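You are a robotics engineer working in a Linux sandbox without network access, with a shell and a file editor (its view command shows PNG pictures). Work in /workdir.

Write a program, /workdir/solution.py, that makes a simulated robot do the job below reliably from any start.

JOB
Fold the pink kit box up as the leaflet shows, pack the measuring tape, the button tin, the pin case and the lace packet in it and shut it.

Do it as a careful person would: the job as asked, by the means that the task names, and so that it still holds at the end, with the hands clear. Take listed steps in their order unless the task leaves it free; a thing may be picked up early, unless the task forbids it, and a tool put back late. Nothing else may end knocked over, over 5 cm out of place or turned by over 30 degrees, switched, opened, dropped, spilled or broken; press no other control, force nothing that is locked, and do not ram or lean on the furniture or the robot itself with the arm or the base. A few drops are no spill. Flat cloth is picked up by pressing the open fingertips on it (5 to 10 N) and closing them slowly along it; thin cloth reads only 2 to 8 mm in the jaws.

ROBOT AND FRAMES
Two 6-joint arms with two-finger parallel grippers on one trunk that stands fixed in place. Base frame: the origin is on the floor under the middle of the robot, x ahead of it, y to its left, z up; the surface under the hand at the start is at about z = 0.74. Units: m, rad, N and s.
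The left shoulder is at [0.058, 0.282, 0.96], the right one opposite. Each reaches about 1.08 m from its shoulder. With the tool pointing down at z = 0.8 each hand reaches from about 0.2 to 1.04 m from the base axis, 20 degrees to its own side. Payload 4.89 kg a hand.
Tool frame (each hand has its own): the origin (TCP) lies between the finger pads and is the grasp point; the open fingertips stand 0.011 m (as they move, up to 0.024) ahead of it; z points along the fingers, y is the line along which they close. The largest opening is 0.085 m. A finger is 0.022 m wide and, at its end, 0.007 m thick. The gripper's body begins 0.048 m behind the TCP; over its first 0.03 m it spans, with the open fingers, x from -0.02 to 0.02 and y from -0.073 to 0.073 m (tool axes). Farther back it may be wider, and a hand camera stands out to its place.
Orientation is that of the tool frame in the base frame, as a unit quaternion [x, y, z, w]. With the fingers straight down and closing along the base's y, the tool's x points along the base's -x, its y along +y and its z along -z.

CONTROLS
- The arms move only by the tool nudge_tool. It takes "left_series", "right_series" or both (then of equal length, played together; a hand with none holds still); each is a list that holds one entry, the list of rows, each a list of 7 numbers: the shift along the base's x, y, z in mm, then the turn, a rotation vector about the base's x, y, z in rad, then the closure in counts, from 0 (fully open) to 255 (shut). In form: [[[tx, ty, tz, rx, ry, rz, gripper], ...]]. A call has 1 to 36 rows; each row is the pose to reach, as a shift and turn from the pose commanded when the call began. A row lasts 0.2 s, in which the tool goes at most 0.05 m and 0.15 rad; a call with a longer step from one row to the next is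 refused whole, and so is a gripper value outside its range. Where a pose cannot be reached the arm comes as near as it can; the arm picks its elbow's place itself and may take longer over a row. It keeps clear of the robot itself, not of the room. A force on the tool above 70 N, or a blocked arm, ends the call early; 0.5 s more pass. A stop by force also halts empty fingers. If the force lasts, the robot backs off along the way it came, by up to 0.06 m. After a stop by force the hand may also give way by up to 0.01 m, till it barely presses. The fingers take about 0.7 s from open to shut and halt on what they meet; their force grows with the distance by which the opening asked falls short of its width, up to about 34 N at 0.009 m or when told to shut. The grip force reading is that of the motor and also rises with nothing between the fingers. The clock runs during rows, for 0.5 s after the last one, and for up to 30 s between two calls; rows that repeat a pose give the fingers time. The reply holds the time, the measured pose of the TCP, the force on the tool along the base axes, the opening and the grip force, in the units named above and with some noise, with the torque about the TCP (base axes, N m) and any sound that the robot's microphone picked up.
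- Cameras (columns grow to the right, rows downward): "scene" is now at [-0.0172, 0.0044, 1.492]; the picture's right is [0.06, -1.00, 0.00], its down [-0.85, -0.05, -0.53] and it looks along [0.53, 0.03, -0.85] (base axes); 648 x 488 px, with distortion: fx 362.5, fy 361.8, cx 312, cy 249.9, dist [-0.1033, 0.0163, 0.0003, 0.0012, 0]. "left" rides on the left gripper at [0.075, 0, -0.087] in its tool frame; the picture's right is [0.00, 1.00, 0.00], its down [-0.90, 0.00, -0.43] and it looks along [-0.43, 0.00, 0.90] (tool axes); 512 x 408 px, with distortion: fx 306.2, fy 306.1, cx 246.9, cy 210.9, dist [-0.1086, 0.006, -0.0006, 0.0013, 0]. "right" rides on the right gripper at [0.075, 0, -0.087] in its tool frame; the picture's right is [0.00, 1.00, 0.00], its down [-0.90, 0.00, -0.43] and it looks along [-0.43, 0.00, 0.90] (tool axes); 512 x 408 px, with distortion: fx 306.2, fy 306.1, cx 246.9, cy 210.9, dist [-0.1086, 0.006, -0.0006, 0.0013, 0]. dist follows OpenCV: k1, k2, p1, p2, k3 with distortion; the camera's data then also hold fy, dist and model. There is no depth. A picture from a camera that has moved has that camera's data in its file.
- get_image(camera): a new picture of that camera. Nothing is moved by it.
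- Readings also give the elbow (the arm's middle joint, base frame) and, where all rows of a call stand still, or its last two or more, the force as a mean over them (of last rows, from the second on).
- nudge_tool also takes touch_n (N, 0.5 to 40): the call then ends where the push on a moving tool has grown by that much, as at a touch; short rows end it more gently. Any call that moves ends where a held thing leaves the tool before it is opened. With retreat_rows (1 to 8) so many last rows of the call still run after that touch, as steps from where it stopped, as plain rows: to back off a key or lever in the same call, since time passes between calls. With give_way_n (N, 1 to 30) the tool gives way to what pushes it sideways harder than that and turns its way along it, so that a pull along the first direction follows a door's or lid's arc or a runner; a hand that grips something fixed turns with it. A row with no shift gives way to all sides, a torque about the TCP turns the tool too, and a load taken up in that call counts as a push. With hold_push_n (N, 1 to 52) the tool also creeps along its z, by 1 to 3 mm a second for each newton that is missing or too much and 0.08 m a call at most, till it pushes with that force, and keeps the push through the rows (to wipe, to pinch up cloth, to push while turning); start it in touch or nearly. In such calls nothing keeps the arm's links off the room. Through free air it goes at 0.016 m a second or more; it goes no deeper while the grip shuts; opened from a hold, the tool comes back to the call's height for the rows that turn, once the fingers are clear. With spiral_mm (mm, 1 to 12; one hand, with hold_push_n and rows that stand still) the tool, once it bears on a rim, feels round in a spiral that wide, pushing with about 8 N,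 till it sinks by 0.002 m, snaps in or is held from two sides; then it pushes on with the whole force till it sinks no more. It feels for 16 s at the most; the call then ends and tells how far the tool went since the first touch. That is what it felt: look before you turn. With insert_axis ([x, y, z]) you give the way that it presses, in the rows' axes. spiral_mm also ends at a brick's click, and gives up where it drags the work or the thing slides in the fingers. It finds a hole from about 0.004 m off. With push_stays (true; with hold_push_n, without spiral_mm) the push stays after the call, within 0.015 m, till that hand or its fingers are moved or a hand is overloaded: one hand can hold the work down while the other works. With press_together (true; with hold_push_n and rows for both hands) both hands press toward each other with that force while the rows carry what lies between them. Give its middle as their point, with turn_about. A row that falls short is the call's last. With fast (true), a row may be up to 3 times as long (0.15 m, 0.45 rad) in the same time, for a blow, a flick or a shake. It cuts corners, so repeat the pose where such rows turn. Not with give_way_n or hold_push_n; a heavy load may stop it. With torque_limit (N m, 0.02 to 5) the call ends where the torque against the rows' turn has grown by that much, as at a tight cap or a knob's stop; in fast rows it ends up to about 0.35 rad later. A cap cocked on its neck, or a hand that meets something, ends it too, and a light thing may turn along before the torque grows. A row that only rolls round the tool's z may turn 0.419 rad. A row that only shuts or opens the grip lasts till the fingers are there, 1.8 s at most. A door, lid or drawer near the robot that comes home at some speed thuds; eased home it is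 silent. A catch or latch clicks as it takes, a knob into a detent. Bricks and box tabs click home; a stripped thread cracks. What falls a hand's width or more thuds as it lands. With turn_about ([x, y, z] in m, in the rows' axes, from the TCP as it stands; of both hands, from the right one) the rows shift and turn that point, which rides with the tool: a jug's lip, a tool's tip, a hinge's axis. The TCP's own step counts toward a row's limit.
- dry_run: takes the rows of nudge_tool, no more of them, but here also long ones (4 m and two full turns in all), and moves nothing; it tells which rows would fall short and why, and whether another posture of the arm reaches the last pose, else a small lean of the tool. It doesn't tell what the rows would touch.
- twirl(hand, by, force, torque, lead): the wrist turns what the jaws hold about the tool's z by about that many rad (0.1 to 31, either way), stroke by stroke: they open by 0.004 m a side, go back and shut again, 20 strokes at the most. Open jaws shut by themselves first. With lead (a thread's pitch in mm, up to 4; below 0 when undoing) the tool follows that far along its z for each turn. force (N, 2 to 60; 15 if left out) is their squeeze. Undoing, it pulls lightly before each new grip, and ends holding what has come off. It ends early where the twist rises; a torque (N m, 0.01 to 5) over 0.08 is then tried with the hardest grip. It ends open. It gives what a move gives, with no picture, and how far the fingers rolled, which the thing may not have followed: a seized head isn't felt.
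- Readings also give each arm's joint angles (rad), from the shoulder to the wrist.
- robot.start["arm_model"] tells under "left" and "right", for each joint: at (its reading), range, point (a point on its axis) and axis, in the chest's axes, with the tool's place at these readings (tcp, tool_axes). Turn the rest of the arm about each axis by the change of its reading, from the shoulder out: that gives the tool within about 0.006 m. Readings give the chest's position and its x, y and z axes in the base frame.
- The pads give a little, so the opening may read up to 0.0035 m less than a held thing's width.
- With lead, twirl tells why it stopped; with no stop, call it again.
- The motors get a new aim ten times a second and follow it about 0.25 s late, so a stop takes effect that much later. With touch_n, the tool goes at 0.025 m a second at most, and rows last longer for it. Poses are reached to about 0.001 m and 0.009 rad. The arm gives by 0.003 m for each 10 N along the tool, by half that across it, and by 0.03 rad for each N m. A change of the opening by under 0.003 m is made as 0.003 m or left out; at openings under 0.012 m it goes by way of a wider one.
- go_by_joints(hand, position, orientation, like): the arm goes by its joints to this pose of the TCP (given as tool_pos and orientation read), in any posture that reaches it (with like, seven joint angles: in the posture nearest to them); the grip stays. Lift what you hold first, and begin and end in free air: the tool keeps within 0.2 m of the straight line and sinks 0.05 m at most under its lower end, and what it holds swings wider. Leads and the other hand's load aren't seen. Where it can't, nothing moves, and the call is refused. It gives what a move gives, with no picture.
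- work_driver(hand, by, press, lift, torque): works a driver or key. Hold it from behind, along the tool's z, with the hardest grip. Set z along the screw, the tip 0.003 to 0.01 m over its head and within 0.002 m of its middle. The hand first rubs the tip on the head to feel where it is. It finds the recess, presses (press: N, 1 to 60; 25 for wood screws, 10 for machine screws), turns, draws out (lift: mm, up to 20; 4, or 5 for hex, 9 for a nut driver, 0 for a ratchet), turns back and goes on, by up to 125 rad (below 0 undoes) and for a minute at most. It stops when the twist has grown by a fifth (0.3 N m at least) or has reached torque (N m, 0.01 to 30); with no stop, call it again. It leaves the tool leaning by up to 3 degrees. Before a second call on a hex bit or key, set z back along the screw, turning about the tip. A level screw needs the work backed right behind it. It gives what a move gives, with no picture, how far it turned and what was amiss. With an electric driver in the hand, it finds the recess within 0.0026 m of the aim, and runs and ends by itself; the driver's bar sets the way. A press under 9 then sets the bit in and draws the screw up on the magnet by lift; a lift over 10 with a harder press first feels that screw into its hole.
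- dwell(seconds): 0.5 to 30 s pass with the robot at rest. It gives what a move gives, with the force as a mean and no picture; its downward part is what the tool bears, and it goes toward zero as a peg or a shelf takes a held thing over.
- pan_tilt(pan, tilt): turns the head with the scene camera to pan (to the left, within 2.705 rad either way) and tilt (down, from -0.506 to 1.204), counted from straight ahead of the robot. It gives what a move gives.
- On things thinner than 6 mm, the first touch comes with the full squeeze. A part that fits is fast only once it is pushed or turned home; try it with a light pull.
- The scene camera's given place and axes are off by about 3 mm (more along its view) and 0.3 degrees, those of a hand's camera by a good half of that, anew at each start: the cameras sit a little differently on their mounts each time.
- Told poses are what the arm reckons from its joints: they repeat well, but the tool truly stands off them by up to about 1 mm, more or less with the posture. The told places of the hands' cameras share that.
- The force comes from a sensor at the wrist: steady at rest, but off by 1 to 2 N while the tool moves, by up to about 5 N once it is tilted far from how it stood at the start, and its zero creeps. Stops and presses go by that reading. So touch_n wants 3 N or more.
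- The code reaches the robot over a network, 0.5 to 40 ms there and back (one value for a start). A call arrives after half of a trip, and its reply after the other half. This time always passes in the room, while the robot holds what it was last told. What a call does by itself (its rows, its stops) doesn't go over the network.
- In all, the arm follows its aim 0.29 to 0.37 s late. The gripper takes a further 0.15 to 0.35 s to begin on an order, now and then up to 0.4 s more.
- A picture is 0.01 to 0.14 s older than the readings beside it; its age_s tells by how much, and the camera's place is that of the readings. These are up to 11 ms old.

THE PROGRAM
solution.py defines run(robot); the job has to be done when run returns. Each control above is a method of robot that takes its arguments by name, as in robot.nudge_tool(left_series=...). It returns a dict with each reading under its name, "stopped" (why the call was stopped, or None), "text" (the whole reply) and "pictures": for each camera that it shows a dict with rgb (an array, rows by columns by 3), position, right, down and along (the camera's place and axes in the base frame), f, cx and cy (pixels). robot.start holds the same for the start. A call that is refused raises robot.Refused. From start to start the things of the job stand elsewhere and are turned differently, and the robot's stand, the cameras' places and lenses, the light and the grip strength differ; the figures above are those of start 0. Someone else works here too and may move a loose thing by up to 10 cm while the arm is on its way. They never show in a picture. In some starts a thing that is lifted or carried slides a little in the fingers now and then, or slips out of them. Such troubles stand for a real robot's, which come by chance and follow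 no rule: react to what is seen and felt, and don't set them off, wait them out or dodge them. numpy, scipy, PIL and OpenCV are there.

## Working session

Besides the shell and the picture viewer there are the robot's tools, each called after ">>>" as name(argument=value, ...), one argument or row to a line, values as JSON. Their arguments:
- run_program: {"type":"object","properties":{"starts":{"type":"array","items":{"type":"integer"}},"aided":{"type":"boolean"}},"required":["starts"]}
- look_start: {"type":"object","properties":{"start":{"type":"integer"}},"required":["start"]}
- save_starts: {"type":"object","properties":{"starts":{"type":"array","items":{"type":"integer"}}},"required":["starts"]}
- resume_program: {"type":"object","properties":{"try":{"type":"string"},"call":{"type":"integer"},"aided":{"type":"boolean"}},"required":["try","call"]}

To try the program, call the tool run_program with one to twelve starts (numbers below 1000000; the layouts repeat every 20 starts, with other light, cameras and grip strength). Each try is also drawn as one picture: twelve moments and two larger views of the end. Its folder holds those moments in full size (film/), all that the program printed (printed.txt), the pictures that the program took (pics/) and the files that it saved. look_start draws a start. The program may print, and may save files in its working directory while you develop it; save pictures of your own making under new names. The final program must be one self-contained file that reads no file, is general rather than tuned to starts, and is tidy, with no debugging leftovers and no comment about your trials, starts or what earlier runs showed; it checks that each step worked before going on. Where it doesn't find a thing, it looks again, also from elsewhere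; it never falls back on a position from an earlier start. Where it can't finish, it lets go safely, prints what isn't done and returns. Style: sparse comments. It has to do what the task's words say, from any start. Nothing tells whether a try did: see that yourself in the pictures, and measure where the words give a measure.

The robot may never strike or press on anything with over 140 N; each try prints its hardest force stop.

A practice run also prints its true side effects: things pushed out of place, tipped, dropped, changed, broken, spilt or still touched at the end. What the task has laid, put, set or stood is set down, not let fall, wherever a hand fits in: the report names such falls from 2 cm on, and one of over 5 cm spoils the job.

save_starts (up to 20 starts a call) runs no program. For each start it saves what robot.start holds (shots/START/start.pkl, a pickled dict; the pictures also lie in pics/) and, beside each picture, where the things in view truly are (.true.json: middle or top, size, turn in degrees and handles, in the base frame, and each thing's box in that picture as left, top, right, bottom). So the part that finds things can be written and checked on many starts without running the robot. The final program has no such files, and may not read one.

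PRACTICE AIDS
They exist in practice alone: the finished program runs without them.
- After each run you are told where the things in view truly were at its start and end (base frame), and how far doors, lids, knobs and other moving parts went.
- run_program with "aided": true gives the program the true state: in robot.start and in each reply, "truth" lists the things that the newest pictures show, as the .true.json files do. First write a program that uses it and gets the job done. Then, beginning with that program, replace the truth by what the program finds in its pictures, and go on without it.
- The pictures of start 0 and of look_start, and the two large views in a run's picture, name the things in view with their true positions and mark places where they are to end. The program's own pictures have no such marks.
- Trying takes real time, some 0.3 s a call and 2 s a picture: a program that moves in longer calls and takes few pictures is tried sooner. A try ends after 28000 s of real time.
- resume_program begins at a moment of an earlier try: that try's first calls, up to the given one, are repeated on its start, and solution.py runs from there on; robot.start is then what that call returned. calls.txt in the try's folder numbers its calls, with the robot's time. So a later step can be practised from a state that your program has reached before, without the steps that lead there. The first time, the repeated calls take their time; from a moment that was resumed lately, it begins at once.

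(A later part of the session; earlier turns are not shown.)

>>> run_program(
  starts=[22,25,26,29,30,32,34,35,37,38,39],
  aided=true,
)

```text
start 22: the program ran to its end; ended at 495 s after 258 calls; force stops 0; side effects: none; picture: runs/052_start22/film.png
truly, at the start (base frame, m): pink kit box middle [0.421, 0.128, 0.741], turned 0.0 degrees; measuring tape middle [0.529, -0.19, 0.752], turned 110.0 degrees; pink kit box inside top [0.421, 0.13, 0.743], turned 0.0 degrees; button tin middle [0.45, -0.187, 0.754], turned 82.0 degrees; pin case middle [0.376, -0.192, 0.753], turned 94.0 degrees; lace packet middle [0.302, -0.189, 0.752], turned 87.0 degrees; box leaflet middle [0.721, 0.085, 0.873], turned -100.0 degrees; pink kit box right side middle [0.536, 0.128, 0.741], turned to 0.0 degrees (shut 90.0, open 0.0); folded yellow t-shirt middle [0.562, -0.495, 0.771], turned -89.0 degrees; pink kit box right front ear middle [0.536, 0.02, 0.741], turned to -0.0 degrees (shut 90.0, open 0.0); folded yellow t-shirt middle [0.572, -0.491, 0.75], turned -91.0 degrees; pink kit box right back ear middle [0.536, 0.233, 0.741], turned to 0.0 degrees (shut 90.0, open 0.0); pink kit box front wall middle [0.42, 0.022, 0.741], turned to -0.0 degrees (shut 90.0, open 0.0); yellow t-shirt middle [0.845, -0.497, 0.78], its own corners (two of the hem, then the upper outer ends) [[0.829, -0.543, 0.749], [0.833, -0.478, 0.749], [0.828, -0.411, 0.749], [0.886, -0.558, 0.749]], the middle of its top edge [0.838, -0.456, 0.782], 19% lying open; pink kit box wall top middle [0.42, -0.005, 0.741], turned to -0.0 degrees (shut 90.0, open 0.0); pink kit box back wall middle [0.421, 0.234, 0.741], turned to -0.0 degrees (shut 90.0, open 0.0)
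truly, at the end (base frame, m): pink kit box middle [0.487, 0.114, 0.741], turned -4.0 degrees; pink kit box inside top [0.487, 0.116, 0.743], turned -4.0 degrees; notions tray middle [0.414, -0.19, 0.745], turned 90.0 degrees; pink kit box wall top middle [0.482, 0.036, 0.79], turned to 87.1 degrees (shut 90.0, open 0.0); pink kit box back wall middle [0.492, 0.197, 0.766], turned to 87.5 degrees (shut 90.0, open 0.0); pink kit box front wall middle [0.481, 0.033, 0.766], turned to 89.4 degrees (shut 90.0, open 0.0); pink kit box left back ear middle [0.427, 0.197, 0.766], turned to 89.4 degrees (shut 90.0, open 0.0); pink kit box inner wall middle [0.482, 0.04, 0.766], turned to 92.0 degrees (shut 90.0, open 0.0); pink kit box lid flap middle [0.482, 0.044, 0.765], turned to 85.5 degrees (shut 90.0, open 0.0); pink kit box left front ear middle [0.419, 0.04, 0.766], turned to 89.6 degrees (shut 90.0, open 0.0); thumb nut middle [0.54, 0.617, 0.75], turned -90.0 degrees; crank grip middle [0.598, 0.625, 0.762], turned -90.0 degrees; pink kit box lid middle [0.487, 0.121, 0.787], turned to 94.2 degrees (shut 90.0, open 0.0); thumb nut middle [0.507, 0.663, 0.75], turned -90.0 degrees; winding cone middle [0.658, 0.637, 0.786], turned -90.0 degrees; pink kit box left lid wing middle [0.402, 0.124, 0.769], turned to 95.3 degrees (shut 90.0, open 0.0)
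truly, parts that move: pink kit box right side turns from 90 (shut) to 0 (open) degrees: 0 at the start, 0 to 146 on the way, 89.5 at the end; pink kit box right front ear turns from 90 (shut) to 0 (open) degrees: -0 at the start, -27.4 to 154.5 on the way, 89.6 at the end; pink kit box right back ear turns from 90 (shut) to 0 (open) degrees: 0 at the start, -27.4 to 157.3 on the way, 89.4 at the end; pink kit box front wall turns from 90 (shut) to 0 (open) degrees: -0 at the start, -0 to 90.5 on the way, 89.4 at the end; pink kit box wall top turns from 90 (shut) to 0 (open) degrees: -0 at the start, -0 to 97 on the way, 87.1 at the end; pink kit box back wall turns from 90 (shut) to 0 (open) degrees: -0 at the start, -0.2 to 90.5 on the way, 87.5 at the end; pink kit box lid flap turns from 90 (shut) to 0 (open) degrees: 0 at the start, 0 to 117.5 on the way, 85.5 at the end; pink kit box lid turns from 90 (shut) to 0 (open) degrees: 0 at the start, -0.2 to 94.2 on the way, 94.2 at the end
The box is folded, packed and shut.

start 25: the program ran to its end; ended at 613 s after 312 calls; force stops 0; side effects: none; picture: runs/052_start25/film.png
truly, at the start (base frame, m): pink kit box middle [0.405, 0.154, 0.741], turned -3.0 degrees; measuring tape middle [0.554, -0.152, 0.752], turned 102.0 degrees; pink kit box inside top [0.405, 0.156, 0.743], turned -3.0 degrees; button tin middle [0.476, -0.138, 0.754], turned 74.0 degrees; pin case middle [0.402, -0.132, 0.753], turned 86.0 degrees; lace packet middle [0.329, -0.119, 0.752], turned 79.0 degrees; box leaflet middle [0.686, 0.246, 0.873], turned -98.0 degrees; pink kit box right back ear middle [0.526, 0.253, 0.741], turned to 0.0 degrees (shut 90.0, open 0.0); pink kit box right lid wing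 middle [0.522, 0.357, 0.741], turned to 0.0 degrees (shut 90.0, open 0.0); folded yellow t-shirt middle [0.562, -0.395, 0.771], turned -89.0 degrees; folded yellow t-shirt middle [0.572, -0.391, 0.75], turned -91.0 degrees; pink kit box right side middle [0.52, 0.148, 0.741], turned to 0.0 degrees (shut 90.0, open 0.0); notions tray middle [0.44, -0.135, 0.745], turned 82.0 degrees; pink kit box back wall middle [0.411, 0.26, 0.741], turned to -0.0 degrees (shut 90.0, open 0.0); pink kit box lid middle [0.417, 0.36, 0.741], turned to 0.0 degrees (shut 90.0, open 0.0); yellow t-shirt middle [0.845, -0.397, 0.78], its own corners (two of the hem, then the upper outer ends) [[0.829, -0.443, 0.749], [0.833, -0.378, 0.749], [0.828, -0.311, 0.749], [0.886, -0.458, 0.749]], the middle of its top edge [0.838, -0.356, 0.782], 19% lying open
truly, at the end (base frame, m): pink kit box middle [0.365, 0.221, 0.741], turned -31.0 degrees; pink kit box inside top [0.366, 0.223, 0.743], turned -31.0 degrees; notions tray middle [0.44, -0.135, 0.745], turned 82.0 degrees; pink kit box left back ear middle [0.35, 0.322, 0.766], turned to 89.4 degrees (shut 90.0, open 0.0); pink kit box back wall middle [0.407, 0.292, 0.766], turned to 87.5 degrees (shut 90.0, open 0.0); thumb nut middle [0.54, 0.717, 0.75], turned -90.0 degrees; pink kit box right side middle [0.444, 0.174, 0.766], turned to 89.7 degrees (shut 90.0, open 0.0); pink kit box wall top middle [0.325, 0.154, 0.79], turned to 88.0 degrees (shut 90.0, open 0.0); pink kit box right lid wing middle [0.441, 0.182, 0.769], turned to 95.7 degrees (shut 90.0, open 0.0); crank grip middle [0.598, 0.725, 0.762], turned -90.0 degrees; pink kit box front wall middle [0.323, 0.151, 0.766], turned to 89.4 degrees (shut 90.0, open 0.0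); thumb nut middle [0.507, 0.763, 0.75], turned -90.0 degrees; pink kit box inner wall middle [0.327, 0.157, 0.766], turned to 91.1 degrees (shut 90.0, open 0.0); pink kit box lid flap middle [0.329, 0.161, 0.765], turned to 85.4 degrees (shut 90.0, open 0.0); winding cone middle [0.658, 0.737, 0.786], turned -90.0 degrees; pink kit box lid middle [0.369, 0.227, 0.787], turned to 94.3 degrees (shut 90.0, open 0.0)
truly, parts that move: pink kit box right back ear turns from 90 (shut) to 0 (open) degrees: 0 at the start, -30.4 to 157.6 on the way, 89.4 at the end; pink kit box right lid wing turns from 90 (shut) to 0 (open) degrees: 0 at the start, 0 to 167.4 on the way, 95.7 at the end; pink kit box right side turns from 90 (shut) to 0 (open) degrees: 0 at the start, 0 to 147.4 on the way, 89.7 at the end; pink kit box back wall turns from 90 (shut) to 0 (open) degrees: -0 at the start, -0.2 to 90.5 on the way, 87.5 at the end; pink kit box lid turns from 90 (shut) to 0 (open) degrees: 0 at the start, -0.3 to 94.3 on the way, 94.3 at the end; pink kit box lid flap turns from 90 (shut) to 0 (open) degrees: 0 at the start, 0 to 119.1 on the way, 85.4 at the end; pink kit box left lid wing turns from 90 (shut) to 0 (open) degrees: 0 at the start, 0 to 166.8 on the way, 95.3 at the end; pink kit box left back ear turns from 90 (shut) to 0 (open) degrees: 0 at the start, -40 to 156.1 on the way, 89.4 at the end
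button tin: the button tin isn't between the fingers
The box is folded, packed and shut.

start 26: the program ran to its end; ended at 491 s after 248 calls; force stops 0; side effects: none; picture: runs/052_start26/film.png
truly, at the start (base frame, m): pink kit box middle [0.525, 0.062, 0.741], turned 21.0 degrees; measuring tape middle [0.435, -0.268, 0.752], turned -68.0 degrees; pink kit box inside top [0.524, 0.064, 0.743], turned 21.0 degrees; button tin middle [0.514, -0.269, 0.754], turned -96.0 degrees; pin case middle [0.588, -0.261, 0.753], turned -84.0 degrees; lace packet middle [0.662, -0.261, 0.752], turned -91.0 degrees; folded yellow t-shirt middle [0.662, -0.495, 0.771], turned -89.0 degrees; pink kit box front wall middle [0.562, -0.037, 0.741], turned to -0.0 degrees (shut 90.0, open 0.0); pink kit box right side middle [0.633, 0.103, 0.741], turned to 0.0 degrees (shut 90.0, open 0.0); pink kit box wall top middle [0.572, -0.062, 0.741], turned to -0.0 degrees (shut 90.0, open 0.0); pink kit box right front ear middle [0.671, 0.003, 0.741], turned to -0.0 degrees (shut 90.0, open 0.0); pink kit box back wall middle [0.487, 0.161, 0.741], turned to -0.0 degrees (shut 90.0, open 0.0); pink kit box inner wall middle [0.582, -0.088, 0.741], turned to -0.0 degrees (shut 90.0, open 0.0); folded yellow t-shirt middle [0.672, -0.491, 0.75], turned -91.0 degrees; pink kit box left side middle [0.417, 0.021, 0.741], turned to 0.0 degrees (shut 90.0, open 0.0); box leaflet middle [0.825, 0.073, 0.873], turned -104.0 degrees
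truly, at the end (base frame, m): pink kit box middle [0.525, 0.059, 0.741], turned 0.0 degrees; pink kit box inside top [0.525, 0.061, 0.743], turned 0.0 degrees; notions tray middle [0.55, -0.264, 0.745], turned -88.0 degrees; pink kit box wall top middle [0.524, -0.02, 0.79], turned to 89.2 degrees (shut 90.0, open 0.0); pink kit box back wall middle [0.525, 0.142, 0.766], turned to 87.5 degrees (shut 90.0, open 0.0); pink kit box front wall middle [0.524, -0.023, 0.766], turned to 89.4 degrees (shut 90.0, open 0.0); pink kit box inner wall middle [0.524, -0.016, 0.766], turned to 90.0 degrees (shut 90.0, open 0.0); pink kit box lid flap middle [0.524, -0.011, 0.766], turned to 85.9 degrees (shut 90.0, open 0.0); pink kit box left back ear middle [0.46, 0.138, 0.766], turned to 89.4 degrees (shut 90.0, open 0.0); pink kit box left front ear middle [0.462, -0.019, 0.766], turned to 89.6 degrees (shut 90.0, open 0.0); pink kit box lid middle [0.525, 0.066, 0.788], turned to 93.8 degrees (shut 90.0, open 0.0); folded yellow t-shirt middle [0.662, -0.495, 0.771], turned -89.0 degrees; pink kit box left lid wing middle [0.439, 0.064, 0.769], turned to 95.4 degrees (shut 90.0, open 0.0); pink kit box right lid wing middle [0.61, 0.063, 0.769], turned to 94.9 degrees (shut 90.0, open 0.0); pink kit box left side middle [0.433, 0.059, 0.766], turned to 89.9 degrees (shut 90.0, open 0.0); pink kit box right side middle [0.616, 0.059, 0.766], turned to 89.8 degrees (shut 90.0, open 0.0)
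truly, parts that move: pink kit box front wall turns from 90 (shut) to 0 (open) degrees: -0 at the start, -0 to 90.5 on the way, 89.4 at the end; pink kit box right side turns from 90 (shut) to 0 (open) degrees: 0 at the start, 0 to 146.3 on the way, 89.8 at the end; pink kit box wall top turns from 90 (shut) to 0 (open) degrees: -0 at the start, -0 to 97.4 on the way, 89.2 at the end; pink kit box right front ear turns from 90 (shut) to 0 (open) degrees: -0 at the start, -27.9 to 156.1 on the way, 89.6 at the end; pink kit box back wall turns from 90 (shut) to 0 (open) degrees: -0 at the start, -0.2 to 90.5 on the way, 87.5 at the end; pink kit box inner wall turns from 90 (shut) to 0 (open) degrees: -0 at the start, -0 to 105.2 on the way, 90 at the end; pink kit box left side turns from 90 (shut) to 0 (open) degrees: 0 at the start, 0 to 149 on the way, 89.9 at the end; pink kit box right lid wing turns from 90 (shut) to 0 (open) degrees: 0 at the start, 0 to 166.3 on the way, 94.9 at the end
The box is folded, packed and shut.

start 29: the program ran to its end; ended at 526 s after 252 calls; force stops 1, the hardest at 70 N; side effects: none; picture: runs/052_start29/film.png
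truly, at the start (base frame, m): pink kit box middle [0.481, 0.084, 0.741], turned 13.0 degrees; measuring tape middle [0.405, -0.206, 0.752], turned -68.0 degrees; pink kit box inside top [0.481, 0.086, 0.743], turned 13.0 degrees; button tin middle [0.484, -0.206, 0.754], turned -96.0 degrees; pin case middle [0.558, -0.198, 0.753], turned -84.0 degrees; lace packet middle [0.632, -0.197, 0.752], turned -91.0 degrees; pink kit box right side middle [0.594, 0.11, 0.741], turned to 0.0 degrees (shut 90.0, open 0.0); notions tray middle [0.52, -0.202, 0.745], turned -88.0 degrees; pink kit box right front ear middle [0.617, 0.005, 0.741], turned to -0.0 degrees (shut 90.0, open 0.0); pink kit box front wall middle [0.504, -0.019, 0.741], turned to -0.0 degrees (shut 90.0, open 0.0); box leaflet middle [0.776, 0.156, 0.873], turned -97.0 degrees; pink kit box right back ear middle [0.57, 0.212, 0.741], turned to 0.0 degrees (shut 90.0, open 0.0); pink kit box wall top middle [0.51, -0.046, 0.741], turned to -0.0 degrees (shut 90.0, open 0.0); pink kit box back wall middle [0.458, 0.187, 0.741], turned to -0.0 degrees (shut 90.0, open 0.0); pink kit box inner wall middle [0.516, -0.072, 0.741], turned to -0.0 degrees (shut 90.0, open 0.0); pink kit box left side middle [0.368, 0.059, 0.741], turned to 0.0 degrees (shut 90.0, open 0.0)
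truly, at the end (base frame, m): pink kit box middle [0.462, 0.455, 0.741], turned 15.0 degrees; measuring tape middle [0.519, 0.309, 0.748], turned -59.0 degrees; pink kit box inside top [0.461, 0.457, 0.743], turned 15.0 degrees; button tin middle [0.484, -0.206, 0.754], turned -96.0 degrees; pin case middle [0.558, -0.198, 0.753], turned -84.0 degrees; lace packet middle [0.632, -0.197, 0.752], turned -91.0 degrees; pink kit box lid flap middle [0.393, 0.713, 0.845], turned to 59.1 degrees (shut 90.0, open 0.0); pink kit box right lid wing middle [0.495, 0.661, 0.812], turned to 95.9 degrees (shut 90.0, open 0.0); pink kit box lid middle [0.412, 0.643, 0.794], turned to -1.3 degrees (shut 90.0, open 0.0); pink kit box left lid wing middle [0.331, 0.617, 0.812], turned to 96.4 degrees (shut 90.0, open 0.0); pink kit box inner wall middle [0.493, 0.339, 0.791], turned to 25.4 degrees (shut 90.0, open 0.0); pink kit box wall top middle [0.494, 0.333, 0.765], turned to 54.9 degrees (shut 90.0, open 0.0); thumb nut middle [0.607, 0.663, 0.75], turned -90.0 degrees; pink kit box right back ear middle [0.506, 0.55, 0.768], turned to 84.9 degrees (shut 90.0, open 0.0); pink kit box left front ear middle [0.421, 0.361, 0.767], turned to 85.3 degrees (shut 90.0, open 0.0); pink kit box front wall middle [0.488, 0.355, 0.751], turned to 24.3 degrees (shut 90.0, open 0.0)
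truly, parts that move: pink kit box right side turns from 90 (shut) to 0 (open) degrees: 0 at the start, 0 to 146.7 on the way, 85.1 at the end; pink kit box right front ear turns from 90 (shut) to 0 (open) degrees: -0 at the start, -27.9 to 152.7 on the way, 82.7 at the end; pink kit box front wall turns from 90 (shut) to 0 (open) degrees: -0 at the start, -0 to 88.7 on the way, 24.3 at the end; pink kit box right back ear turns from 90 (shut) to 0 (open) degrees: 0 at the start, -27.9 to 155.9 on the way, 84.9 at the end; pink kit box wall top turns from 90 (shut) to 0 (open) degrees: -0 at the start, -0 to 97 on the way, 54.9 at the end; pink kit box back wall turns from 90 (shut) to 0 (open) degrees: -0 at the start, -0.3 to 81.2 on the way, 25.8 at the end; pink kit box inner wall turns from 90 (shut) to 0 (open) degrees: -0 at the start, -0 to 64.7 on the way, 25.4 at the end; pink kit box left side turns from 90 (shut) to 0 (open) degrees: 0 at the start, 0 to 149.6 on the way, 86.7 at the end
front wall: stopped in row 16 (left hand): the force on the tool passed its limit at 70 N (the readings are from after the stop); the commanded pose is now the measured one
measuring tape: out of reach
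measuring tape: out of reach
measuring tape: out of reach
measuring tape: out of reach
measuring tape: out of reach
measuring tape: out of reach
Stopped: measuring tape keeps going wrong. Not done: measuring tape, button tin, pin case, lace packet, shut lid.

start 30: the program ran to its end; ended at 520 s after 270 calls; force stops 0; side effects: none; picture: runs/052_start30/film.png
truly, at the start (base frame, m): pink kit box middle [0.468, 0.227, 0.741], turned 2.0 degrees; measuring tape middle [0.637, -0.104, 0.752], turned 129.0 degrees; pink kit box inside top [0.468, 0.228, 0.743], turned 2.0 degrees; button tin middle [0.562, -0.126, 0.754], turned 101.0 degrees; pin case middle [0.493, -0.155, 0.753], turned 113.0 degrees; lace packet middle [0.422, -0.177, 0.752], turned 106.0 degrees; box leaflet middle [0.74, 0.207, 0.873], turned -86.0 degrees; pink kit box right side middle [0.583, 0.232, 0.741], turned to 0.0 degrees (shut 90.0, open 0.0); pink kit box right front ear middle [0.588, 0.124, 0.741], turned to -0.0 degrees (shut 90.0, open 0.0); notions tray middle [0.529, -0.141, 0.745], turned 109.0 degrees; pink kit box right back ear middle [0.579, 0.337, 0.741], turned to 0.0 degrees (shut 90.0, open 0.0); folded yellow t-shirt middle [0.612, -0.395, 0.771], turned -89.0 degrees; folded yellow t-shirt middle [0.622, -0.391, 0.75], turned -91.0 degrees; pink kit box front wall middle [0.472, 0.121, 0.741], turned to -0.0 degrees (shut 90.0, open 0.0); pink kit box wall top middle [0.473, 0.094, 0.741], turned to -0.0 degrees (shut 90.0, open 0.0); pink kit box back wall middle [0.463, 0.332, 0.741], turned to -0.0 degrees (shut 90.0, open 0.0)
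truly, at the end (base frame, m): pink kit box middle [0.4, 0.109, 0.741], turned 0.0 degrees; pink kit box inside top [0.4, 0.111, 0.743], turned 0.0 degrees; notions tray middle [0.529, -0.141, 0.745], turned 109.0 degrees; pink kit box wall top middle [0.401, 0.03, 0.79], turned to 87.5 degrees (shut 90.0, open 0.0); pink kit box front wall middle [0.401, 0.027, 0.766], turned to 89.4 degrees (shut 90.0, open 0.0); pink kit box back wall middle [0.4, 0.192, 0.766], turned to 87.5 degrees (shut 90.0, open 0.0); pink kit box inner wall middle [0.4, 0.034, 0.766], turned to 91.6 degrees (shut 90.0, open 0.0); pink kit box lid flap middle [0.4, 0.039, 0.765], turned to 85.4 degrees (shut 90.0, open 0.0); pink kit box left front ear middle [0.338, 0.03, 0.766], turned to 89.6 degrees (shut 90.0, open 0.0); folded yellow t-shirt middle [0.612, -0.395, 0.771], turned -89.0 degrees; pink kit box left back ear middle [0.335, 0.187, 0.766], turned to 89.4 degrees (shut 90.0, open 0.0); folded yellow t-shirt middle [0.622, -0.391, 0.75], turned -91.0 degrees; pink kit box lid middle [0.4, 0.116, 0.787], turned to 94.3 degrees (shut 90.0, open 0.0); pink kit box right lid wing middle [0.486, 0.114, 0.769], turned to 94.0 degrees (shut 90.0, open 0.0); box leaflet middle [0.74, 0.207, 0.873], turned -86.0 degrees; pink kit box right side middle [0.492, 0.109, 0.766], turned to 89.5 degrees (shut 90.0, open 0.0)
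truly, parts that move: pink kit box right side turns from 90 (shut) to 0 (open) degrees: 0 at the start, 0 to 146.6 on the way, 89.5 at the end; pink kit box right front ear turns from 90 (shut) to 0 (open) degrees: -0 at the start, -27.9 to 150.2 on the way, 89.6 at the end; pink kit box right back ear turns from 90 (shut) to 0 (open) degrees: 0 at the start, -27.9 to 154.1 on the way, 89.4 at the end; pink kit box front wall turns from 90 (shut) to 0 (open) degrees: -0 at the start, -0 to 90.6 on the way, 89.4 at the end; pink kit box wall top turns from 90 (shut) to 0 (open) degrees: -0 at the start, -0 to 97.4 on the way, 87.5 at the end; pink kit box back wall turns from 90 (shut) to 0 (open) degrees: -0 at the start, -0.4 to 90.5 on the way, 87.5 at the end; pink kit box lid flap turns from 90 (shut) to 0 (open) degrees: 0 at the start, 0 to 114.7 on the way, 85.4 at the end; pink kit box lid turns from 90 (shut) to 0 (open) degrees: 0 at the start, -0.2 to 94.3 on the way, 94.3 at the end
The box is folded, packed and shut.

start 32: the program ran to its end; ended at 492 s after 253 calls; force stops 0; side effects: none; picture: runs/052_start32/film.png
truly, at the start (base frame, m): pink kit box middle [0.419, 0.1, 0.741], turned 25.0 degrees; measuring tape middle [0.562, -0.233, 0.752], turned 115.0 degrees; pink kit box inside top [0.418, 0.102, 0.743], turned 25.0 degrees; button tin middle [0.483, -0.237, 0.754], turned 87.0 degrees; pin case middle [0.41, -0.249, 0.753], turned 99.0 degrees; lace packet middle [0.336, -0.253, 0.752], turned 92.0 degrees; folded yellow t-shirt middle [0.562, -0.495, 0.771], turned -89.0 degrees; box leaflet middle [0.749, 0.095, 0.873], turned -98.0 degrees; folded yellow t-shirt middle [0.572, -0.491, 0.75],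 turned -91.0 degrees; pink kit box right front ear middle [0.568, 0.051, 0.741], turned to -0.0 degrees (shut 90.0, open 0.0); pink kit box right side middle [0.524, 0.149, 0.741], turned to 0.0 degrees (shut 90.0, open 0.0); pink kit box front wall middle [0.463, 0.004, 0.741], turned to -0.0 degrees (shut 90.0, open 0.0); pink kit box wall top middle [0.474, -0.021, 0.741], turned to -0.0 degrees (shut 90.0, open 0.0); pink kit box inner wall middle [0.485, -0.045, 0.741], turned to -0.0 degrees (shut 90.0, open 0.0); pink kit box right back ear middle [0.48, 0.244, 0.741], turned to 0.0 degrees (shut 90.0, open 0.0); notions tray middle [0.447, -0.243, 0.745], turned 95.0 degrees
truly, at the end (base frame, m): pink kit box middle [0.488, 0.081, 0.741], turned -1.0 degrees; pink kit box inside top [0.488, 0.083, 0.743], turned -1.0 degrees; notions tray middle [0.447, -0.243, 0.745], turned 95.0 degrees; pink kit box wall top middle [0.487, 0.003, 0.79], turned to 89.5 degrees (shut 90.0, open 0.0); pink kit box back wall middle [0.489, 0.164, 0.766], turned to 87.5 degrees (shut 90.0, open 0.0); pink kit box front wall middle [0.487, -0.001, 0.766], turned to 89.4 degrees (shut 90.0, open 0.0); pink kit box inner wall middle [0.487, 0.007, 0.766], turned to 89.6 degrees (shut 90.0, open 0.0); pink kit box lid flap middle [0.487, 0.011, 0.766], turned to 85.8 degrees (shut 90.0, open 0.0); pink kit box left back ear middle [0.424, 0.161, 0.766], turned to 89.4 degrees (shut 90.0, open 0.0); pink kit box left front ear middle [0.424, 0.004, 0.766], turned to 89.6 degrees (shut 90.0, open 0.0); thumb nut middle [0.54, 0.617, 0.75], turned -90.0 degrees; pink kit box lid middle [0.488, 0.088, 0.788], turned to 93.9 degrees (shut 90.0, open 0.0); crank grip middle [0.598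, 0.625, 0.762], turned -90.0 degrees; folded yellow t-shirt middle [0.562, -0.495, 0.771], turned -89.0 degrees; pink kit box left lid wing middle [0.402, 0.087, 0.769], turned to 95.1 degrees (shut 90.0, open 0.0); pink kit box right lid wing middle [0.573, 0.085, 0.769], turned to 94.6 degrees (shut 90.0, open 0.0)
truly, parts that move: pink kit box right front ear turns from 90 (shut) to 0 (open) degrees: -0 at the start, -27.9 to 152.6 on the way, 89.6 at the end; pink kit box right side turns from 90 (shut) to 0 (open) degrees: 0 at the start, 0 to 146.6 on the way, 89.7 at the end; pink kit box front wall turns from 90 (shut) to 0 (open) degrees: -0 at the start, -0 to 90.5 on the way, 89.4 at the end; pink kit box wall top turns from 90 (shut) to 0 (open) degrees: -0 at the start, -0 to 97 on the way, 89.5 at the end; pink kit box inner wall turns from 90 (shut) to 0 (open) degrees: -0 at the start, -0 to 106 on the way, 89.6 at the end; pink kit box right back ear turns from 90 (shut) to 0 (open) degrees: 0 at the start, -27.9 to 155.9 on the way, 89.4 at the end; pink kit box right lid wing turns from 90 (shut) to 0 (open) degrees: 0 at the start, 0 to 165.6 on the way, 94.6 at the end; pink kit box lid turns from 90 (shut) to 0 (open) degrees: 0 at the start, -0.2 to 93.9 on the way, 93.9 at the end
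The box is folded, packed and shut.

start 34: the program ran to its end; ended at 480 s after 202 calls; force stops 1, the hardest at 70 N; side effects: none; picture: runs/052_start34/film.png
truly, at the start (base frame, m): pink kit box middle [0.524, 0.149, 0.741], turned -13.0 degrees; measuring tape middle [0.747, -0.152, 0.752], turned 129.0 degrees; pink kit box inside top [0.524, 0.15, 0.743], turned -13.0 degrees; button tin middle [0.671, -0.175, 0.754], turned 101.0 degrees; pin case middle [0.603, -0.204, 0.753], turned 113.0 degrees; lace packet middle [0.532, -0.226, 0.752], turned 106.0 degrees; box leaflet middle [0.825, 0.213, 0.873], turned -89.0 degrees; pink kit box right back ear middle [0.66, 0.226, 0.741], turned to 0.0 degrees (shut 90.0, open 0.0); pink kit box right side middle [0.637, 0.123, 0.741], turned to 0.0 degrees (shut 90.0, open 0.0); folded yellow t-shirt middle [0.712, -0.444, 0.771], turned -89.0 degrees; pink kit box back wall middle [0.547, 0.252, 0.741], turned to -0.0 degrees (shut 90.0, open 0.0); folded yellow t-shirt middle [0.722, -0.44, 0.75], turned -91.0 degrees; pink kit box right lid wing middle [0.673, 0.33, 0.741], turned to 0.0 degrees (shut 90.0, open 0.0); notions tray middle [0.638, -0.19, 0.745], turned 109.0 degrees; pink kit box lid middle [0.57, 0.35, 0.741], turned to 0.0 degrees (shut 90.0, open 0.0); pink kit box right front ear middle [0.613, 0.018, 0.741], turned to -0.0 degrees (shut 90.0, open 0.0)
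truly, at the end (base frame, m): pink kit box middle [0.524, 0.127, 0.741], turned -13.0 degrees; measuring tape middle [0.747, -0.152, 0.752], turned 129.0 degrees; pink kit box inside top [0.524, 0.129, 0.743], turned -13.0 degrees; button tin middle [0.671, -0.175, 0.754], turned 101.0 degrees; pin case middle [0.603, -0.204, 0.753], turned 113.0 degrees; lace packet middle [0.532, -0.226, 0.752], turned 106.0 degrees; pink kit box lid flap middle [0.591, 0.422, 0.742], turned to 0.0 degrees (shut 90.0, open 0.0); pink kit box left lid wing middle [0.468, 0.355, 0.742], turned to 0.1 degrees (shut 90.0, open 0.0); pink kit box lid middle [0.57, 0.328, 0.742], turned to -0.1 degrees (shut 90.0, open 0.0); pink kit box inner wall middle [0.499, 0.022, 0.799], turned to 31.8 degrees (shut 90.0, open 0.0); notions tray middle [0.638, -0.19, 0.745], turned 109.0 degrees; pink kit box wall top middle [0.497, 0.011, 0.775], turned to 48.2 degrees (shut 90.0, open 0.0); pink kit box left back ear middle [0.477, 0.221, 0.767], turned to 84.9 degrees (shut 90.0, open 0.0); pink kit box back wall middle [0.547, 0.23, 0.742], turned to 0.1 degrees (shut 90.0, open 0.0); pink kit box right lid wing middle [0.673, 0.308, 0.742], turned to 0.0 degrees (shut 90.0, open 0.0); pink kit box right front ear middle [0.568, 0.033, 0.768], turned to 83.4 degrees (shut 90.0, open 0.0)
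truly, parts that move: pink kit box right back ear turns from 90 (shut) to 0 (open) degrees: 0 at the start, -27.8 to 156.3 on the way, 85 at the end; pink kit box right side turns from 90 (shut) to 0 (open) degrees: 0 at the start, 0 to 146.2 on the way, 85.6 at the end; pink kit box back wall turns from 90 (shut) to 0 (open) degrees: -0 at the start, -0 to 0.3 on the way, 0.1 at the end; pink kit box right lid wing turns from 90 (shut) to 0 (open) degrees: 0 at the start, 0 to 0.1 on the way, 0 at the end; pink kit box lid turns from 90 (shut) to 0 (open) degrees: 0 at the start, -0.2 to 0 on the way, -0.1 at the end; pink kit box right front ear turns from 90 (shut) to 0 (open) degrees: -0 at the start, -27.8 to 153.3 on the way, 83.4 at the end; pink kit box lid flap turns from 90 (shut) to 0 (open) degrees: 0 at the start, 0 to 0 on the way, 0 at the end; pink kit box left lid wing turns from 90 (shut) to 0 (open) degrees: 0 at the start, 0 to 0.1 on the way, 0.1 at the end
front wall: stopped in row 8 (left hand): the force on the tool passed its limit at 70 N (the readings are from after the stop); the commanded pose is now the measured one
front wall: not right yet
front wall: not right yet
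front wall: not right yet
front wall: not right yet
front wall: not right yet
Stopped: front wall keeps going wrong. Not done: front wall, near wing, far wing, flap, raise lid, measuring tape, button tin, pin case, lace packet, shut lid.

start 35: the program ran to its end; ended at 483 s after 251 calls; force stops 0; side effects: none; picture: runs/052_start35/film.png
truly, at the start (base frame, m): pink kit box middle [0.516, 0.092, 0.741], turned -26.0 degrees; measuring tape middle [0.442, -0.189, 0.752], turned -68.0 degrees; pink kit box inside top [0.517, 0.094, 0.743], turned -26.0 degrees; button tin middle [0.521, -0.189, 0.754], turned -96.0 degrees; pin case middle [0.595, -0.182, 0.753], turned -84.0 degrees; lace packet middle [0.669, -0.181, 0.752], turned -91.0 degrees; pink kit box back wall middle [0.563, 0.187, 0.741], turned to -0.0 degrees (shut 90.0, open 0.0); pink kit box right side middle [0.62, 0.041, 0.741], turned to 0.0 degrees (shut 90.0, open 0.0); pink kit box right back ear middle [0.666, 0.136, 0.741], turned to 0.0 degrees (shut 90.0, open 0.0); pink kit box left side middle [0.413, 0.143, 0.741], turned to 0.0 degrees (shut 90.0, open 0.0); pink kit box front wall middle [0.47, -0.003, 0.741], turned to -0.0 degrees (shut 90.0, open 0.0); pink kit box left back ear middle [0.459, 0.238, 0.741], turned to 0.0 degrees (shut 90.0, open 0.0); pink kit box lid middle [0.607, 0.277, 0.741], turned to 0.0 degrees (shut 90.0, open 0.0); pink kit box wall top middle [0.458, -0.027, 0.741], turned to -0.0 degrees (shut 90.0, open 0.0); pink kit box right front ear middle [0.573, -0.055, 0.741], turned to -0.0 degrees (shut 90.0, open 0.0); pink kit box right lid wing middle [0.703, 0.234, 0.741], turned to 0.0 degrees (shut 90.0, open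 0.0)
truly, at the end (base frame, m): pink kit box middle [0.521, 0.118, 0.741], turned 0.0 degrees; pink kit box inside top [0.521, 0.119, 0.743], turned 0.0 degrees; notions tray middle [0.557, -0.185, 0.745], turned -88.0 degrees; pink kit box wall top middle [0.521, 0.039, 0.79], turned to 88.4 degrees (shut 90.0, open 0.0); pink kit box back wall middle [0.521, 0.2, 0.766], turned to 87.5 degrees (shut 90.0, open 0.0); pink kit box front wall middle [0.521, 0.036, 0.766], turned to 89.4 degrees (shut 90.0, open 0.0); pink kit box inner wall middle [0.521, 0.043, 0.766], turned to 90.8 degrees (shut 90.0, open 0.0); pink kit box left back ear middle [0.457, 0.197, 0.766], turned to 89.4 degrees (shut 90.0, open 0.0); pink kit box lid flap middle [0.521, 0.048, 0.765], turned to 85.3 degrees (shut 90.0, open 0.0); pink kit box left front ear middle [0.458, 0.04, 0.766], turned to 89.6 degrees (shut 90.0, open 0.0); pink kit box lid middle [0.521, 0.125, 0.787], turned to 94.4 degrees (shut 90.0, open 0.0); thumb nut middle [0.69, 0.617, 0.75], turned -90.0 degrees; pink kit box left lid wing middle [0.436, 0.123, 0.768], turned to 94.9 degrees (shut 90.0, open 0.0); pink kit box right lid wing middle [0.606, 0.122, 0.768], turned to 95.0 degrees (shut 90.0, open 0.0); pink kit box left side middle [0.429, 0.118, 0.766], turned to 89.5 degrees (shut 90.0, open 0.0); pink kit box right side middle [0.613, 0.117, 0.766], turned to 89.6 degrees (shut 90.0, open 0.0)
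truly, parts that move: pink kit box back wall turns from 90 (shut) to 0 (open) degrees: -0 at the start, -0.2 to 90.5 on the way, 87.5 at the end; pink kit box right side turns from 90 (shut) to 0 (open) degrees: 0 at the start, 0 to 144.8 on the way, 89.6 at the end; pink kit box right back ear turns from 90 (shut) to 0 (open) degrees: 0 at the start, -23.8 to 156.5 on the way, 89.4 at the end; pink kit box left side turns from 90 (shut) to 0 (open) degrees: 0 at the start, 0 to 150.4 on the way, 89.5 at the end; pink kit box front wall turns from 90 (shut) to 0 (open) degrees: -0 at the start, -0 to 90.9 on the way, 89.4 at the end; pink kit box left back ear turns from 90 (shut) to 0 (open) degrees: 0 at the start, -43.4 to 154.1 on the way, 89.4 at the end; pink kit box lid turns from 90 (shut) to 0 (open) degrees: 0 at the start, -0.2 to 94.4 on the way, 94.4 at the end; pink kit box wall top turns from 90 (shut) to 0 (open) degrees: -0 at the start, -0 to 97 on the way, 88.4 at the end
The box is folded, packed and shut.

start 37: the program ran to its end; ended at 502 s after 254 calls; force stops 0; side effects: none; picture: runs/052_start37/film.png
truly, at the start (base frame, m): pink kit box middle [0.395, 0.151, 0.741], turned -15.0 degrees; measuring tape middle [0.343, -0.144, 0.752], turned -67.0 degrees; pink kit box inside top [0.395, 0.153, 0.743], turned -15.0 degrees; button tin middle [0.422, -0.144, 0.754], turned -95.0 degrees; pin case middle [0.495, -0.135, 0.753], turned -83.0 degrees; lace packet middle [0.569, -0.134, 0.752], turned -90.0 degrees; pink kit box right back ear middle [0.534, 0.222, 0.741], turned to 0.0 degrees (shut 90.0, open 0.0); pink kit box back wall middle [0.423, 0.253, 0.741], turned to -0.0 degrees (shut 90.0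, open 0.0); pink kit box right side middle [0.506, 0.121, 0.741], turned to 0.0 degrees (shut 90.0, open 0.0); notions tray middle [0.458, -0.139, 0.745], turned -87.0 degrees; pink kit box right lid wing middle [0.552, 0.325, 0.741], turned to 0.0 degrees (shut 90.0, open 0.0); pink kit box lid middle [0.45, 0.35, 0.741], turned to 0.0 degrees (shut 90.0, open 0.0); box leaflet middle [0.795, 0.125, 0.873], turned -97.0 degrees; pink kit box right front ear middle [0.477, 0.017, 0.741], turned to -0.0 degrees (shut 90.0, open 0.0); folded yellow t-shirt middle [0.612, -0.445, 0.771], turned -89.0 degrees; pink kit box left back ear middle [0.312, 0.284, 0.741], turned to 0.0 degrees (shut 90.0, open 0.0)
truly, at the end (base frame, m): pink kit box middle [0.517, 0.157, 0.741], turned -1.0 degrees; pink kit box inside top [0.517, 0.159, 0.743], turned -1.0 degrees; notions tray middle [0.458, -0.139, 0.745], turned -87.0 degrees; pink kit box wall top middle [0.515, 0.079, 0.79], turned to 88.4 degrees (shut 90.0, open 0.0); pink kit box back wall middle [0.518, 0.24, 0.766], turned to 87.5 degrees (shut 90.0, open 0.0); pink kit box front wall middle [0.515, 0.075, 0.766], turned to 89.4 degrees (shut 90.0, open 0.0); pink kit box inner wall middle [0.515, 0.082, 0.766], turned to 90.8 degrees (shut 90.0, open 0.0); pink kit box left back ear middle [0.454, 0.237, 0.766], turned to 89.4 degrees (shut 90.0, open 0.0); pink kit box lid flap middle [0.515, 0.087, 0.765], turned to 85.4 degrees (shut 90.0, open 0.0); pink kit box left front ear middle [0.453, 0.08, 0.766], turned to 89.6 degrees (shut 90.0, open 0.0); thumb nut middle [0.59, 0.667, 0.75], turned -90.0 degrees; crank grip middle [0.648, 0.675, 0.762], turned -90.0 degrees; pink kit box lid middle [0.517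, 0.164, 0.787], turned to 94.3 degrees (shut 90.0, open 0.0); thumb nut middle [0.557, 0.713, 0.75], turned -90.0 degrees; pink kit box left lid wing middle [0.432, 0.163, 0.769], turned to 95.9 degrees (shut 90.0, open 0.0); winding cone middle [0.708, 0.687, 0.786], turned -90.0 degrees
truly, parts that move: pink kit box right back ear turns from 90 (shut) to 0 (open) degrees: 0 at the start, -27.5 to 155.8 on the way, 89.4 at the end; pink kit box back wall turns from 90 (shut) to 0 (open) degrees: -0 at the start, -0.2 to 90.5 on the way, 87.5 at the end; pink kit box right side turns from 90 (shut) to 0 (open) degrees: 0 at the start, 0 to 146 on the way, 89.7 at the end; pink kit box right lid wing turns from 90 (shut) to 0 (open) degrees: 0 at the start, 0 to 167.7 on the way, 96.8 at the end; pink kit box lid turns from 90 (shut) to 0 (open) degrees: 0 at the start, -0.2 to 94.3 on the way, 94.3 at the end; pink kit box right front ear turns from 90 (shut) to 0 (open) degrees: -0 at the start, -27.5 to 153.1 on the way, 89.6 at the end; pink kit box left back ear turns from 90 (shut) to 0 (open) degrees: 0 at the start, -38.1 to 156.3 on the way, 89.4 at the end; pink kit box lid flap turns from 90 (shut) to 0 (open) degrees: 0 at the start, 0 to 118.6 on the way, 85.4 at the end
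The box is folded, packed and shut.

start 38: the program ran to its end; ended at 520 s after 268 calls; force stops 0; side effects: none; picture: runs/052_start38/film.png
truly, at the start (base frame, m): pink kit box middle [0.475, 0.097, 0.741], turned 3.0 degrees; measuring tape middle [0.682, -0.249, 0.752], turned 112.0 degrees; pink kit box inside top [0.475, 0.099, 0.743], turned 3.0 degrees; button tin middle [0.603, -0.249, 0.754], turned 84.0 degrees; pin case middle [0.529, -0.257, 0.753], turned 96.0 degrees; lace packet middle [0.455, -0.257, 0.752], turned 89.0 degrees; folded yellow t-shirt middle [0.662, -0.495, 0.771], turned -89.0 degrees; pink kit box right side middle [0.591, 0.104, 0.741], turned to 0.0 degrees (shut 90.0, open 0.0); pink kit box right back ear middle [0.584, 0.209, 0.741], turned to 0.0 degrees (shut 90.0, open 0.0); folded yellow t-shirt middle [0.672, -0.491, 0.75], turned -91.0 degrees; pink kit box back wall middle [0.469, 0.203, 0.741], turned to -0.0 degrees (shut 90.0, open 0.0); pink kit box right front ear middle [0.597, -0.003, 0.741], turned to -0.0 degrees (shut 90.0, open 0.0); pink kit box front wall middle [0.482, -0.008, 0.741], turned to -0.0 degrees (shut 90.0, open 0.0); pink kit box right lid wing middle [0.568, 0.312, 0.741], turned to 0.0 degrees (shut 90.0, open 0.0); pink kit box lid middle [0.463, 0.303, 0.741], turned to 0.0 degrees (shut 90.0, open 0.0); pink kit box wall top middle [0.483, -0.036, 0.741], turned to -0.0 degrees (shut 90.0, open 0.0)
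truly, at the end (base frame, m): pink kit box middle [0.493, 0.096, 0.741], turned 0.0 degrees; pink kit box inside top [0.493, 0.098, 0.743], turned 0.0 degrees; notions tray middle [0.567, -0.253, 0.745], turned 92.0 degrees; pink kit box wall top middle [0.492, 0.017, 0.79], turned to 88.8 degrees (shut 90.0, open 0.0); pink kit box back wall middle [0.493, 0.179, 0.766], turned to 87.4 degrees (shut 90.0, open 0.0); pink kit box front wall middle [0.492, 0.014, 0.766], turned to 89.4 degrees (shut 90.0, open 0.0); pink kit box inner wall middle [0.492, 0.021, 0.766], turned to 90.3 degrees (shut 90.0, open 0.0); pink kit box lid flap middle [0.492, 0.026, 0.768], turned to 86.3 degrees (shut 90.0, open 0.0); pink kit box left back ear middle [0.429, 0.175, 0.766], turned to 89.4 degrees (shut 90.0, open 0.0); pink kit box left front ear middle [0.43, 0.018, 0.766], turned to 89.6 degrees (shut 90.0, open 0.0); pink kit box lid middle [0.493, 0.103, 0.788], turned to 93.4 degrees (shut 90.0, open 0.0); thumb nut middle [0.64, 0.617, 0.75], turned -90.0 degrees; pink kit box left lid wing middle [0.408, 0.101, 0.77], turned to 95.9 degrees (shut 90.0, open 0.0); pink kit box right lid wing middle [0.578, 0.099, 0.77], turned to 95.0 degrees (shut 90.0, open 0.0); pink kit box left side middle [0.401, 0.097, 0.766], turned to 89.7 degrees (shut 90.0, open 0.0); pink kit box right side middle [0.584, 0.095, 0.766], turned to 89.7 degrees (shut 90.0, open 0.0)
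truly, parts that move: pink kit box right side turns from 90 (shut) to 0 (open) degrees: 0 at the start, 0 to 146.8 on the way, 89.7 at the end; pink kit box right back ear turns from 90 (shut) to 0 (open) degrees: 0 at the start, -27.9 to 157.7 on the way, 89.4 at the end; pink kit box back wall turns from 90 (shut) to 0 (open) degrees: -0 at the start, -0.2 to 90.5 on the way, 87.4 at the end; pink kit box right front ear turns from 90 (shut) to 0 (open) degrees: -0 at the start, -27.9 to 156.1 on the way, 89.6 at the end; pink kit box front wall turns from 90 (shut) to 0 (open) degrees: -0 at the start, -0 to 90.5 on the way, 89.4 at the end; pink kit box right lid wing turns from 90 (shut) to 0 (open) degrees: 0 at the start, 0 to 166.1 on the way, 95 at the end; pink kit box lid turns from 90 (shut) to 0 (open) degrees: 0 at the start, -0.2 to 93.4 on the way, 93.4 at the end; pink kit box wall top turns from 90 (shut) to 0 (open) degrees: -0 at the start, -0 to 97 on the way, 88.8 at the end
measuring tape: the fingers don't get down beside the measuring tape
The box is folded, packed and shut.

start 39: the program ran to its end; ended at 541 s after 266 calls; force stops 0; side effects: none; picture: runs/052_start39/film.png
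truly, at the start (base frame, m): pink kit box middle [0.395, 0.185, 0.741], turned 17.0 degrees; measuring tape middle [0.426, -0.147, 0.752], turned -67.0 degrees; pink kit box inside top [0.394, 0.187, 0.743], turned 17.0 degrees; button tin middle [0.506, -0.147, 0.754], turned -95.0 degrees; pin case middle [0.579, -0.138, 0.753], turned -83.0 degrees; lace packet middle [0.653, -0.136, 0.752], turned -90.0 degrees; folded yellow t-shirt middle [0.562, -0.394, 0.771], turned -89.0 degrees; yellow t-shirt middle [0.846, -0.397, 0.78], its own corners (two of the hem, then the upper outer ends) [[0.829, -0.443, 0.749], [0.833, -0.377, 0.749], [0.828, -0.311, 0.749], [0.886, -0.457, 0.749]], the middle of its top edge [0.838, -0.356, 0.782], 19% lying open; folded yellow t-shirt middle [0.572, -0.39, 0.75], turned -91.0 degrees; finishing basket middle [0.843, -0.395, 0.777], turned -90.0 degrees; box leaflet middle [0.729, 0.177, 0.873], turned -99.0 degrees; pink kit box right side middle [0.505, 0.218, 0.741], turned to 0.0 degrees (shut 90.0, open 0.0); pink kit box right front ear middle [0.536, 0.116, 0.741], turned to -0.0 degrees (shut 90.0, open 0.0); notions tray middle [0.541, -0.142, 0.745], turned -87.0 degrees; pink kit box front wall middle [0.425, 0.084, 0.741], turned to -0.0 degrees (shut 90.0, open 0.0); pink kit box wall top middle [0.433, 0.058, 0.741], turned to -0.0 degrees (shut 90.0, open 0.0)
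truly, at the end (base frame, m): pink kit box middle [0.368, 0.211, 0.741], turned -30.0 degrees; pink kit box inside top [0.369, 0.212, 0.743], turned -30.0 degrees; notions tray middle [0.541, -0.142, 0.745], turned -87.0 degrees; pink kit box left back ear middle [0.351, 0.311, 0.766], turned to 89.4 degrees (shut 90.0, open 0.0); pink kit box back wall middle [0.409, 0.282, 0.766], turned to 87.4 degrees (shut 90.0, open 0.0); thumb nut middle [0.54, 0.717, 0.75], turned -90.0 degrees; pink kit box wall top middle [0.328, 0.143, 0.79], turned to 86.5 degrees (shut 90.0, open 0.0); pink kit box right side middle [0.447, 0.165, 0.766], turned to 89.3 degrees (shut 90.0, open 0.0); pink kit box right lid wing middle [0.444, 0.172, 0.77], turned to 93.9 degrees (shut 90.0, open 0.0); crank grip middle [0.598, 0.725, 0.762], turned -90.0 degrees; pink kit box front wall middle [0.327, 0.14, 0.766], turned to 89.4 degrees (shut 90.0, open 0.0); pink kit box inner wall middle [0.33, 0.146, 0.766], turned to 92.6 degrees (shut 90.0, open 0.0); pink kit box lid flap middle [0.332, 0.15, 0.768], turned to 86.4 degrees (shut 90.0, open 0.0); thumb nut middle [0.507, 0.763, 0.75], turned -90.0 degrees; pink kit box lid middle [0.371, 0.217, 0.788], turned to 93.3 degrees (shut 90.0, open 0.0); winding cone middle [0.658, 0.737, 0.786], turned -90.0 degrees
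truly, parts that move: pink kit box right side turns from 90 (shut) to 0 (open) degrees: 0 at the start, 0 to 146.2 on the way, 89.3 at the end; pink kit box right front ear turns from 90 (shut) to 0 (open) degrees: -0 at the start, -27.9 to 153.5 on the way, 89.6 at the end; pink kit box front wall turns from 90 (shut) to 0 (open) degrees: -0 at the start, -0 to 90.5 on the way, 89.4 at the end; pink kit box wall top turns from 90 (shut) to 0 (open) degrees: -0 at the start, -0 to 97 on the way, 86.5 at the end; pink kit box right lid wing turns from 90 (shut) to 0 (open) degrees: 0 at the start, 0 to 164.4 on the way, 93.9 at the end; pink kit box right back ear turns from 90 (shut) to 0 (open) degrees: 0 at the start, -27.9 to 156.5 on the way, 89.4 at the end; pink kit box lid turns from 90 (shut) to 0 (open) degrees: 0 at the start, -0.4 to 93.3 on the way, 93.3 at the end; pink kit box lid flap turns from 90 (shut) to 0 (open) degrees: 0 at the start, 0 to 116.2 on the way, 86.4 at the end
The box is folded, packed and shut.
```

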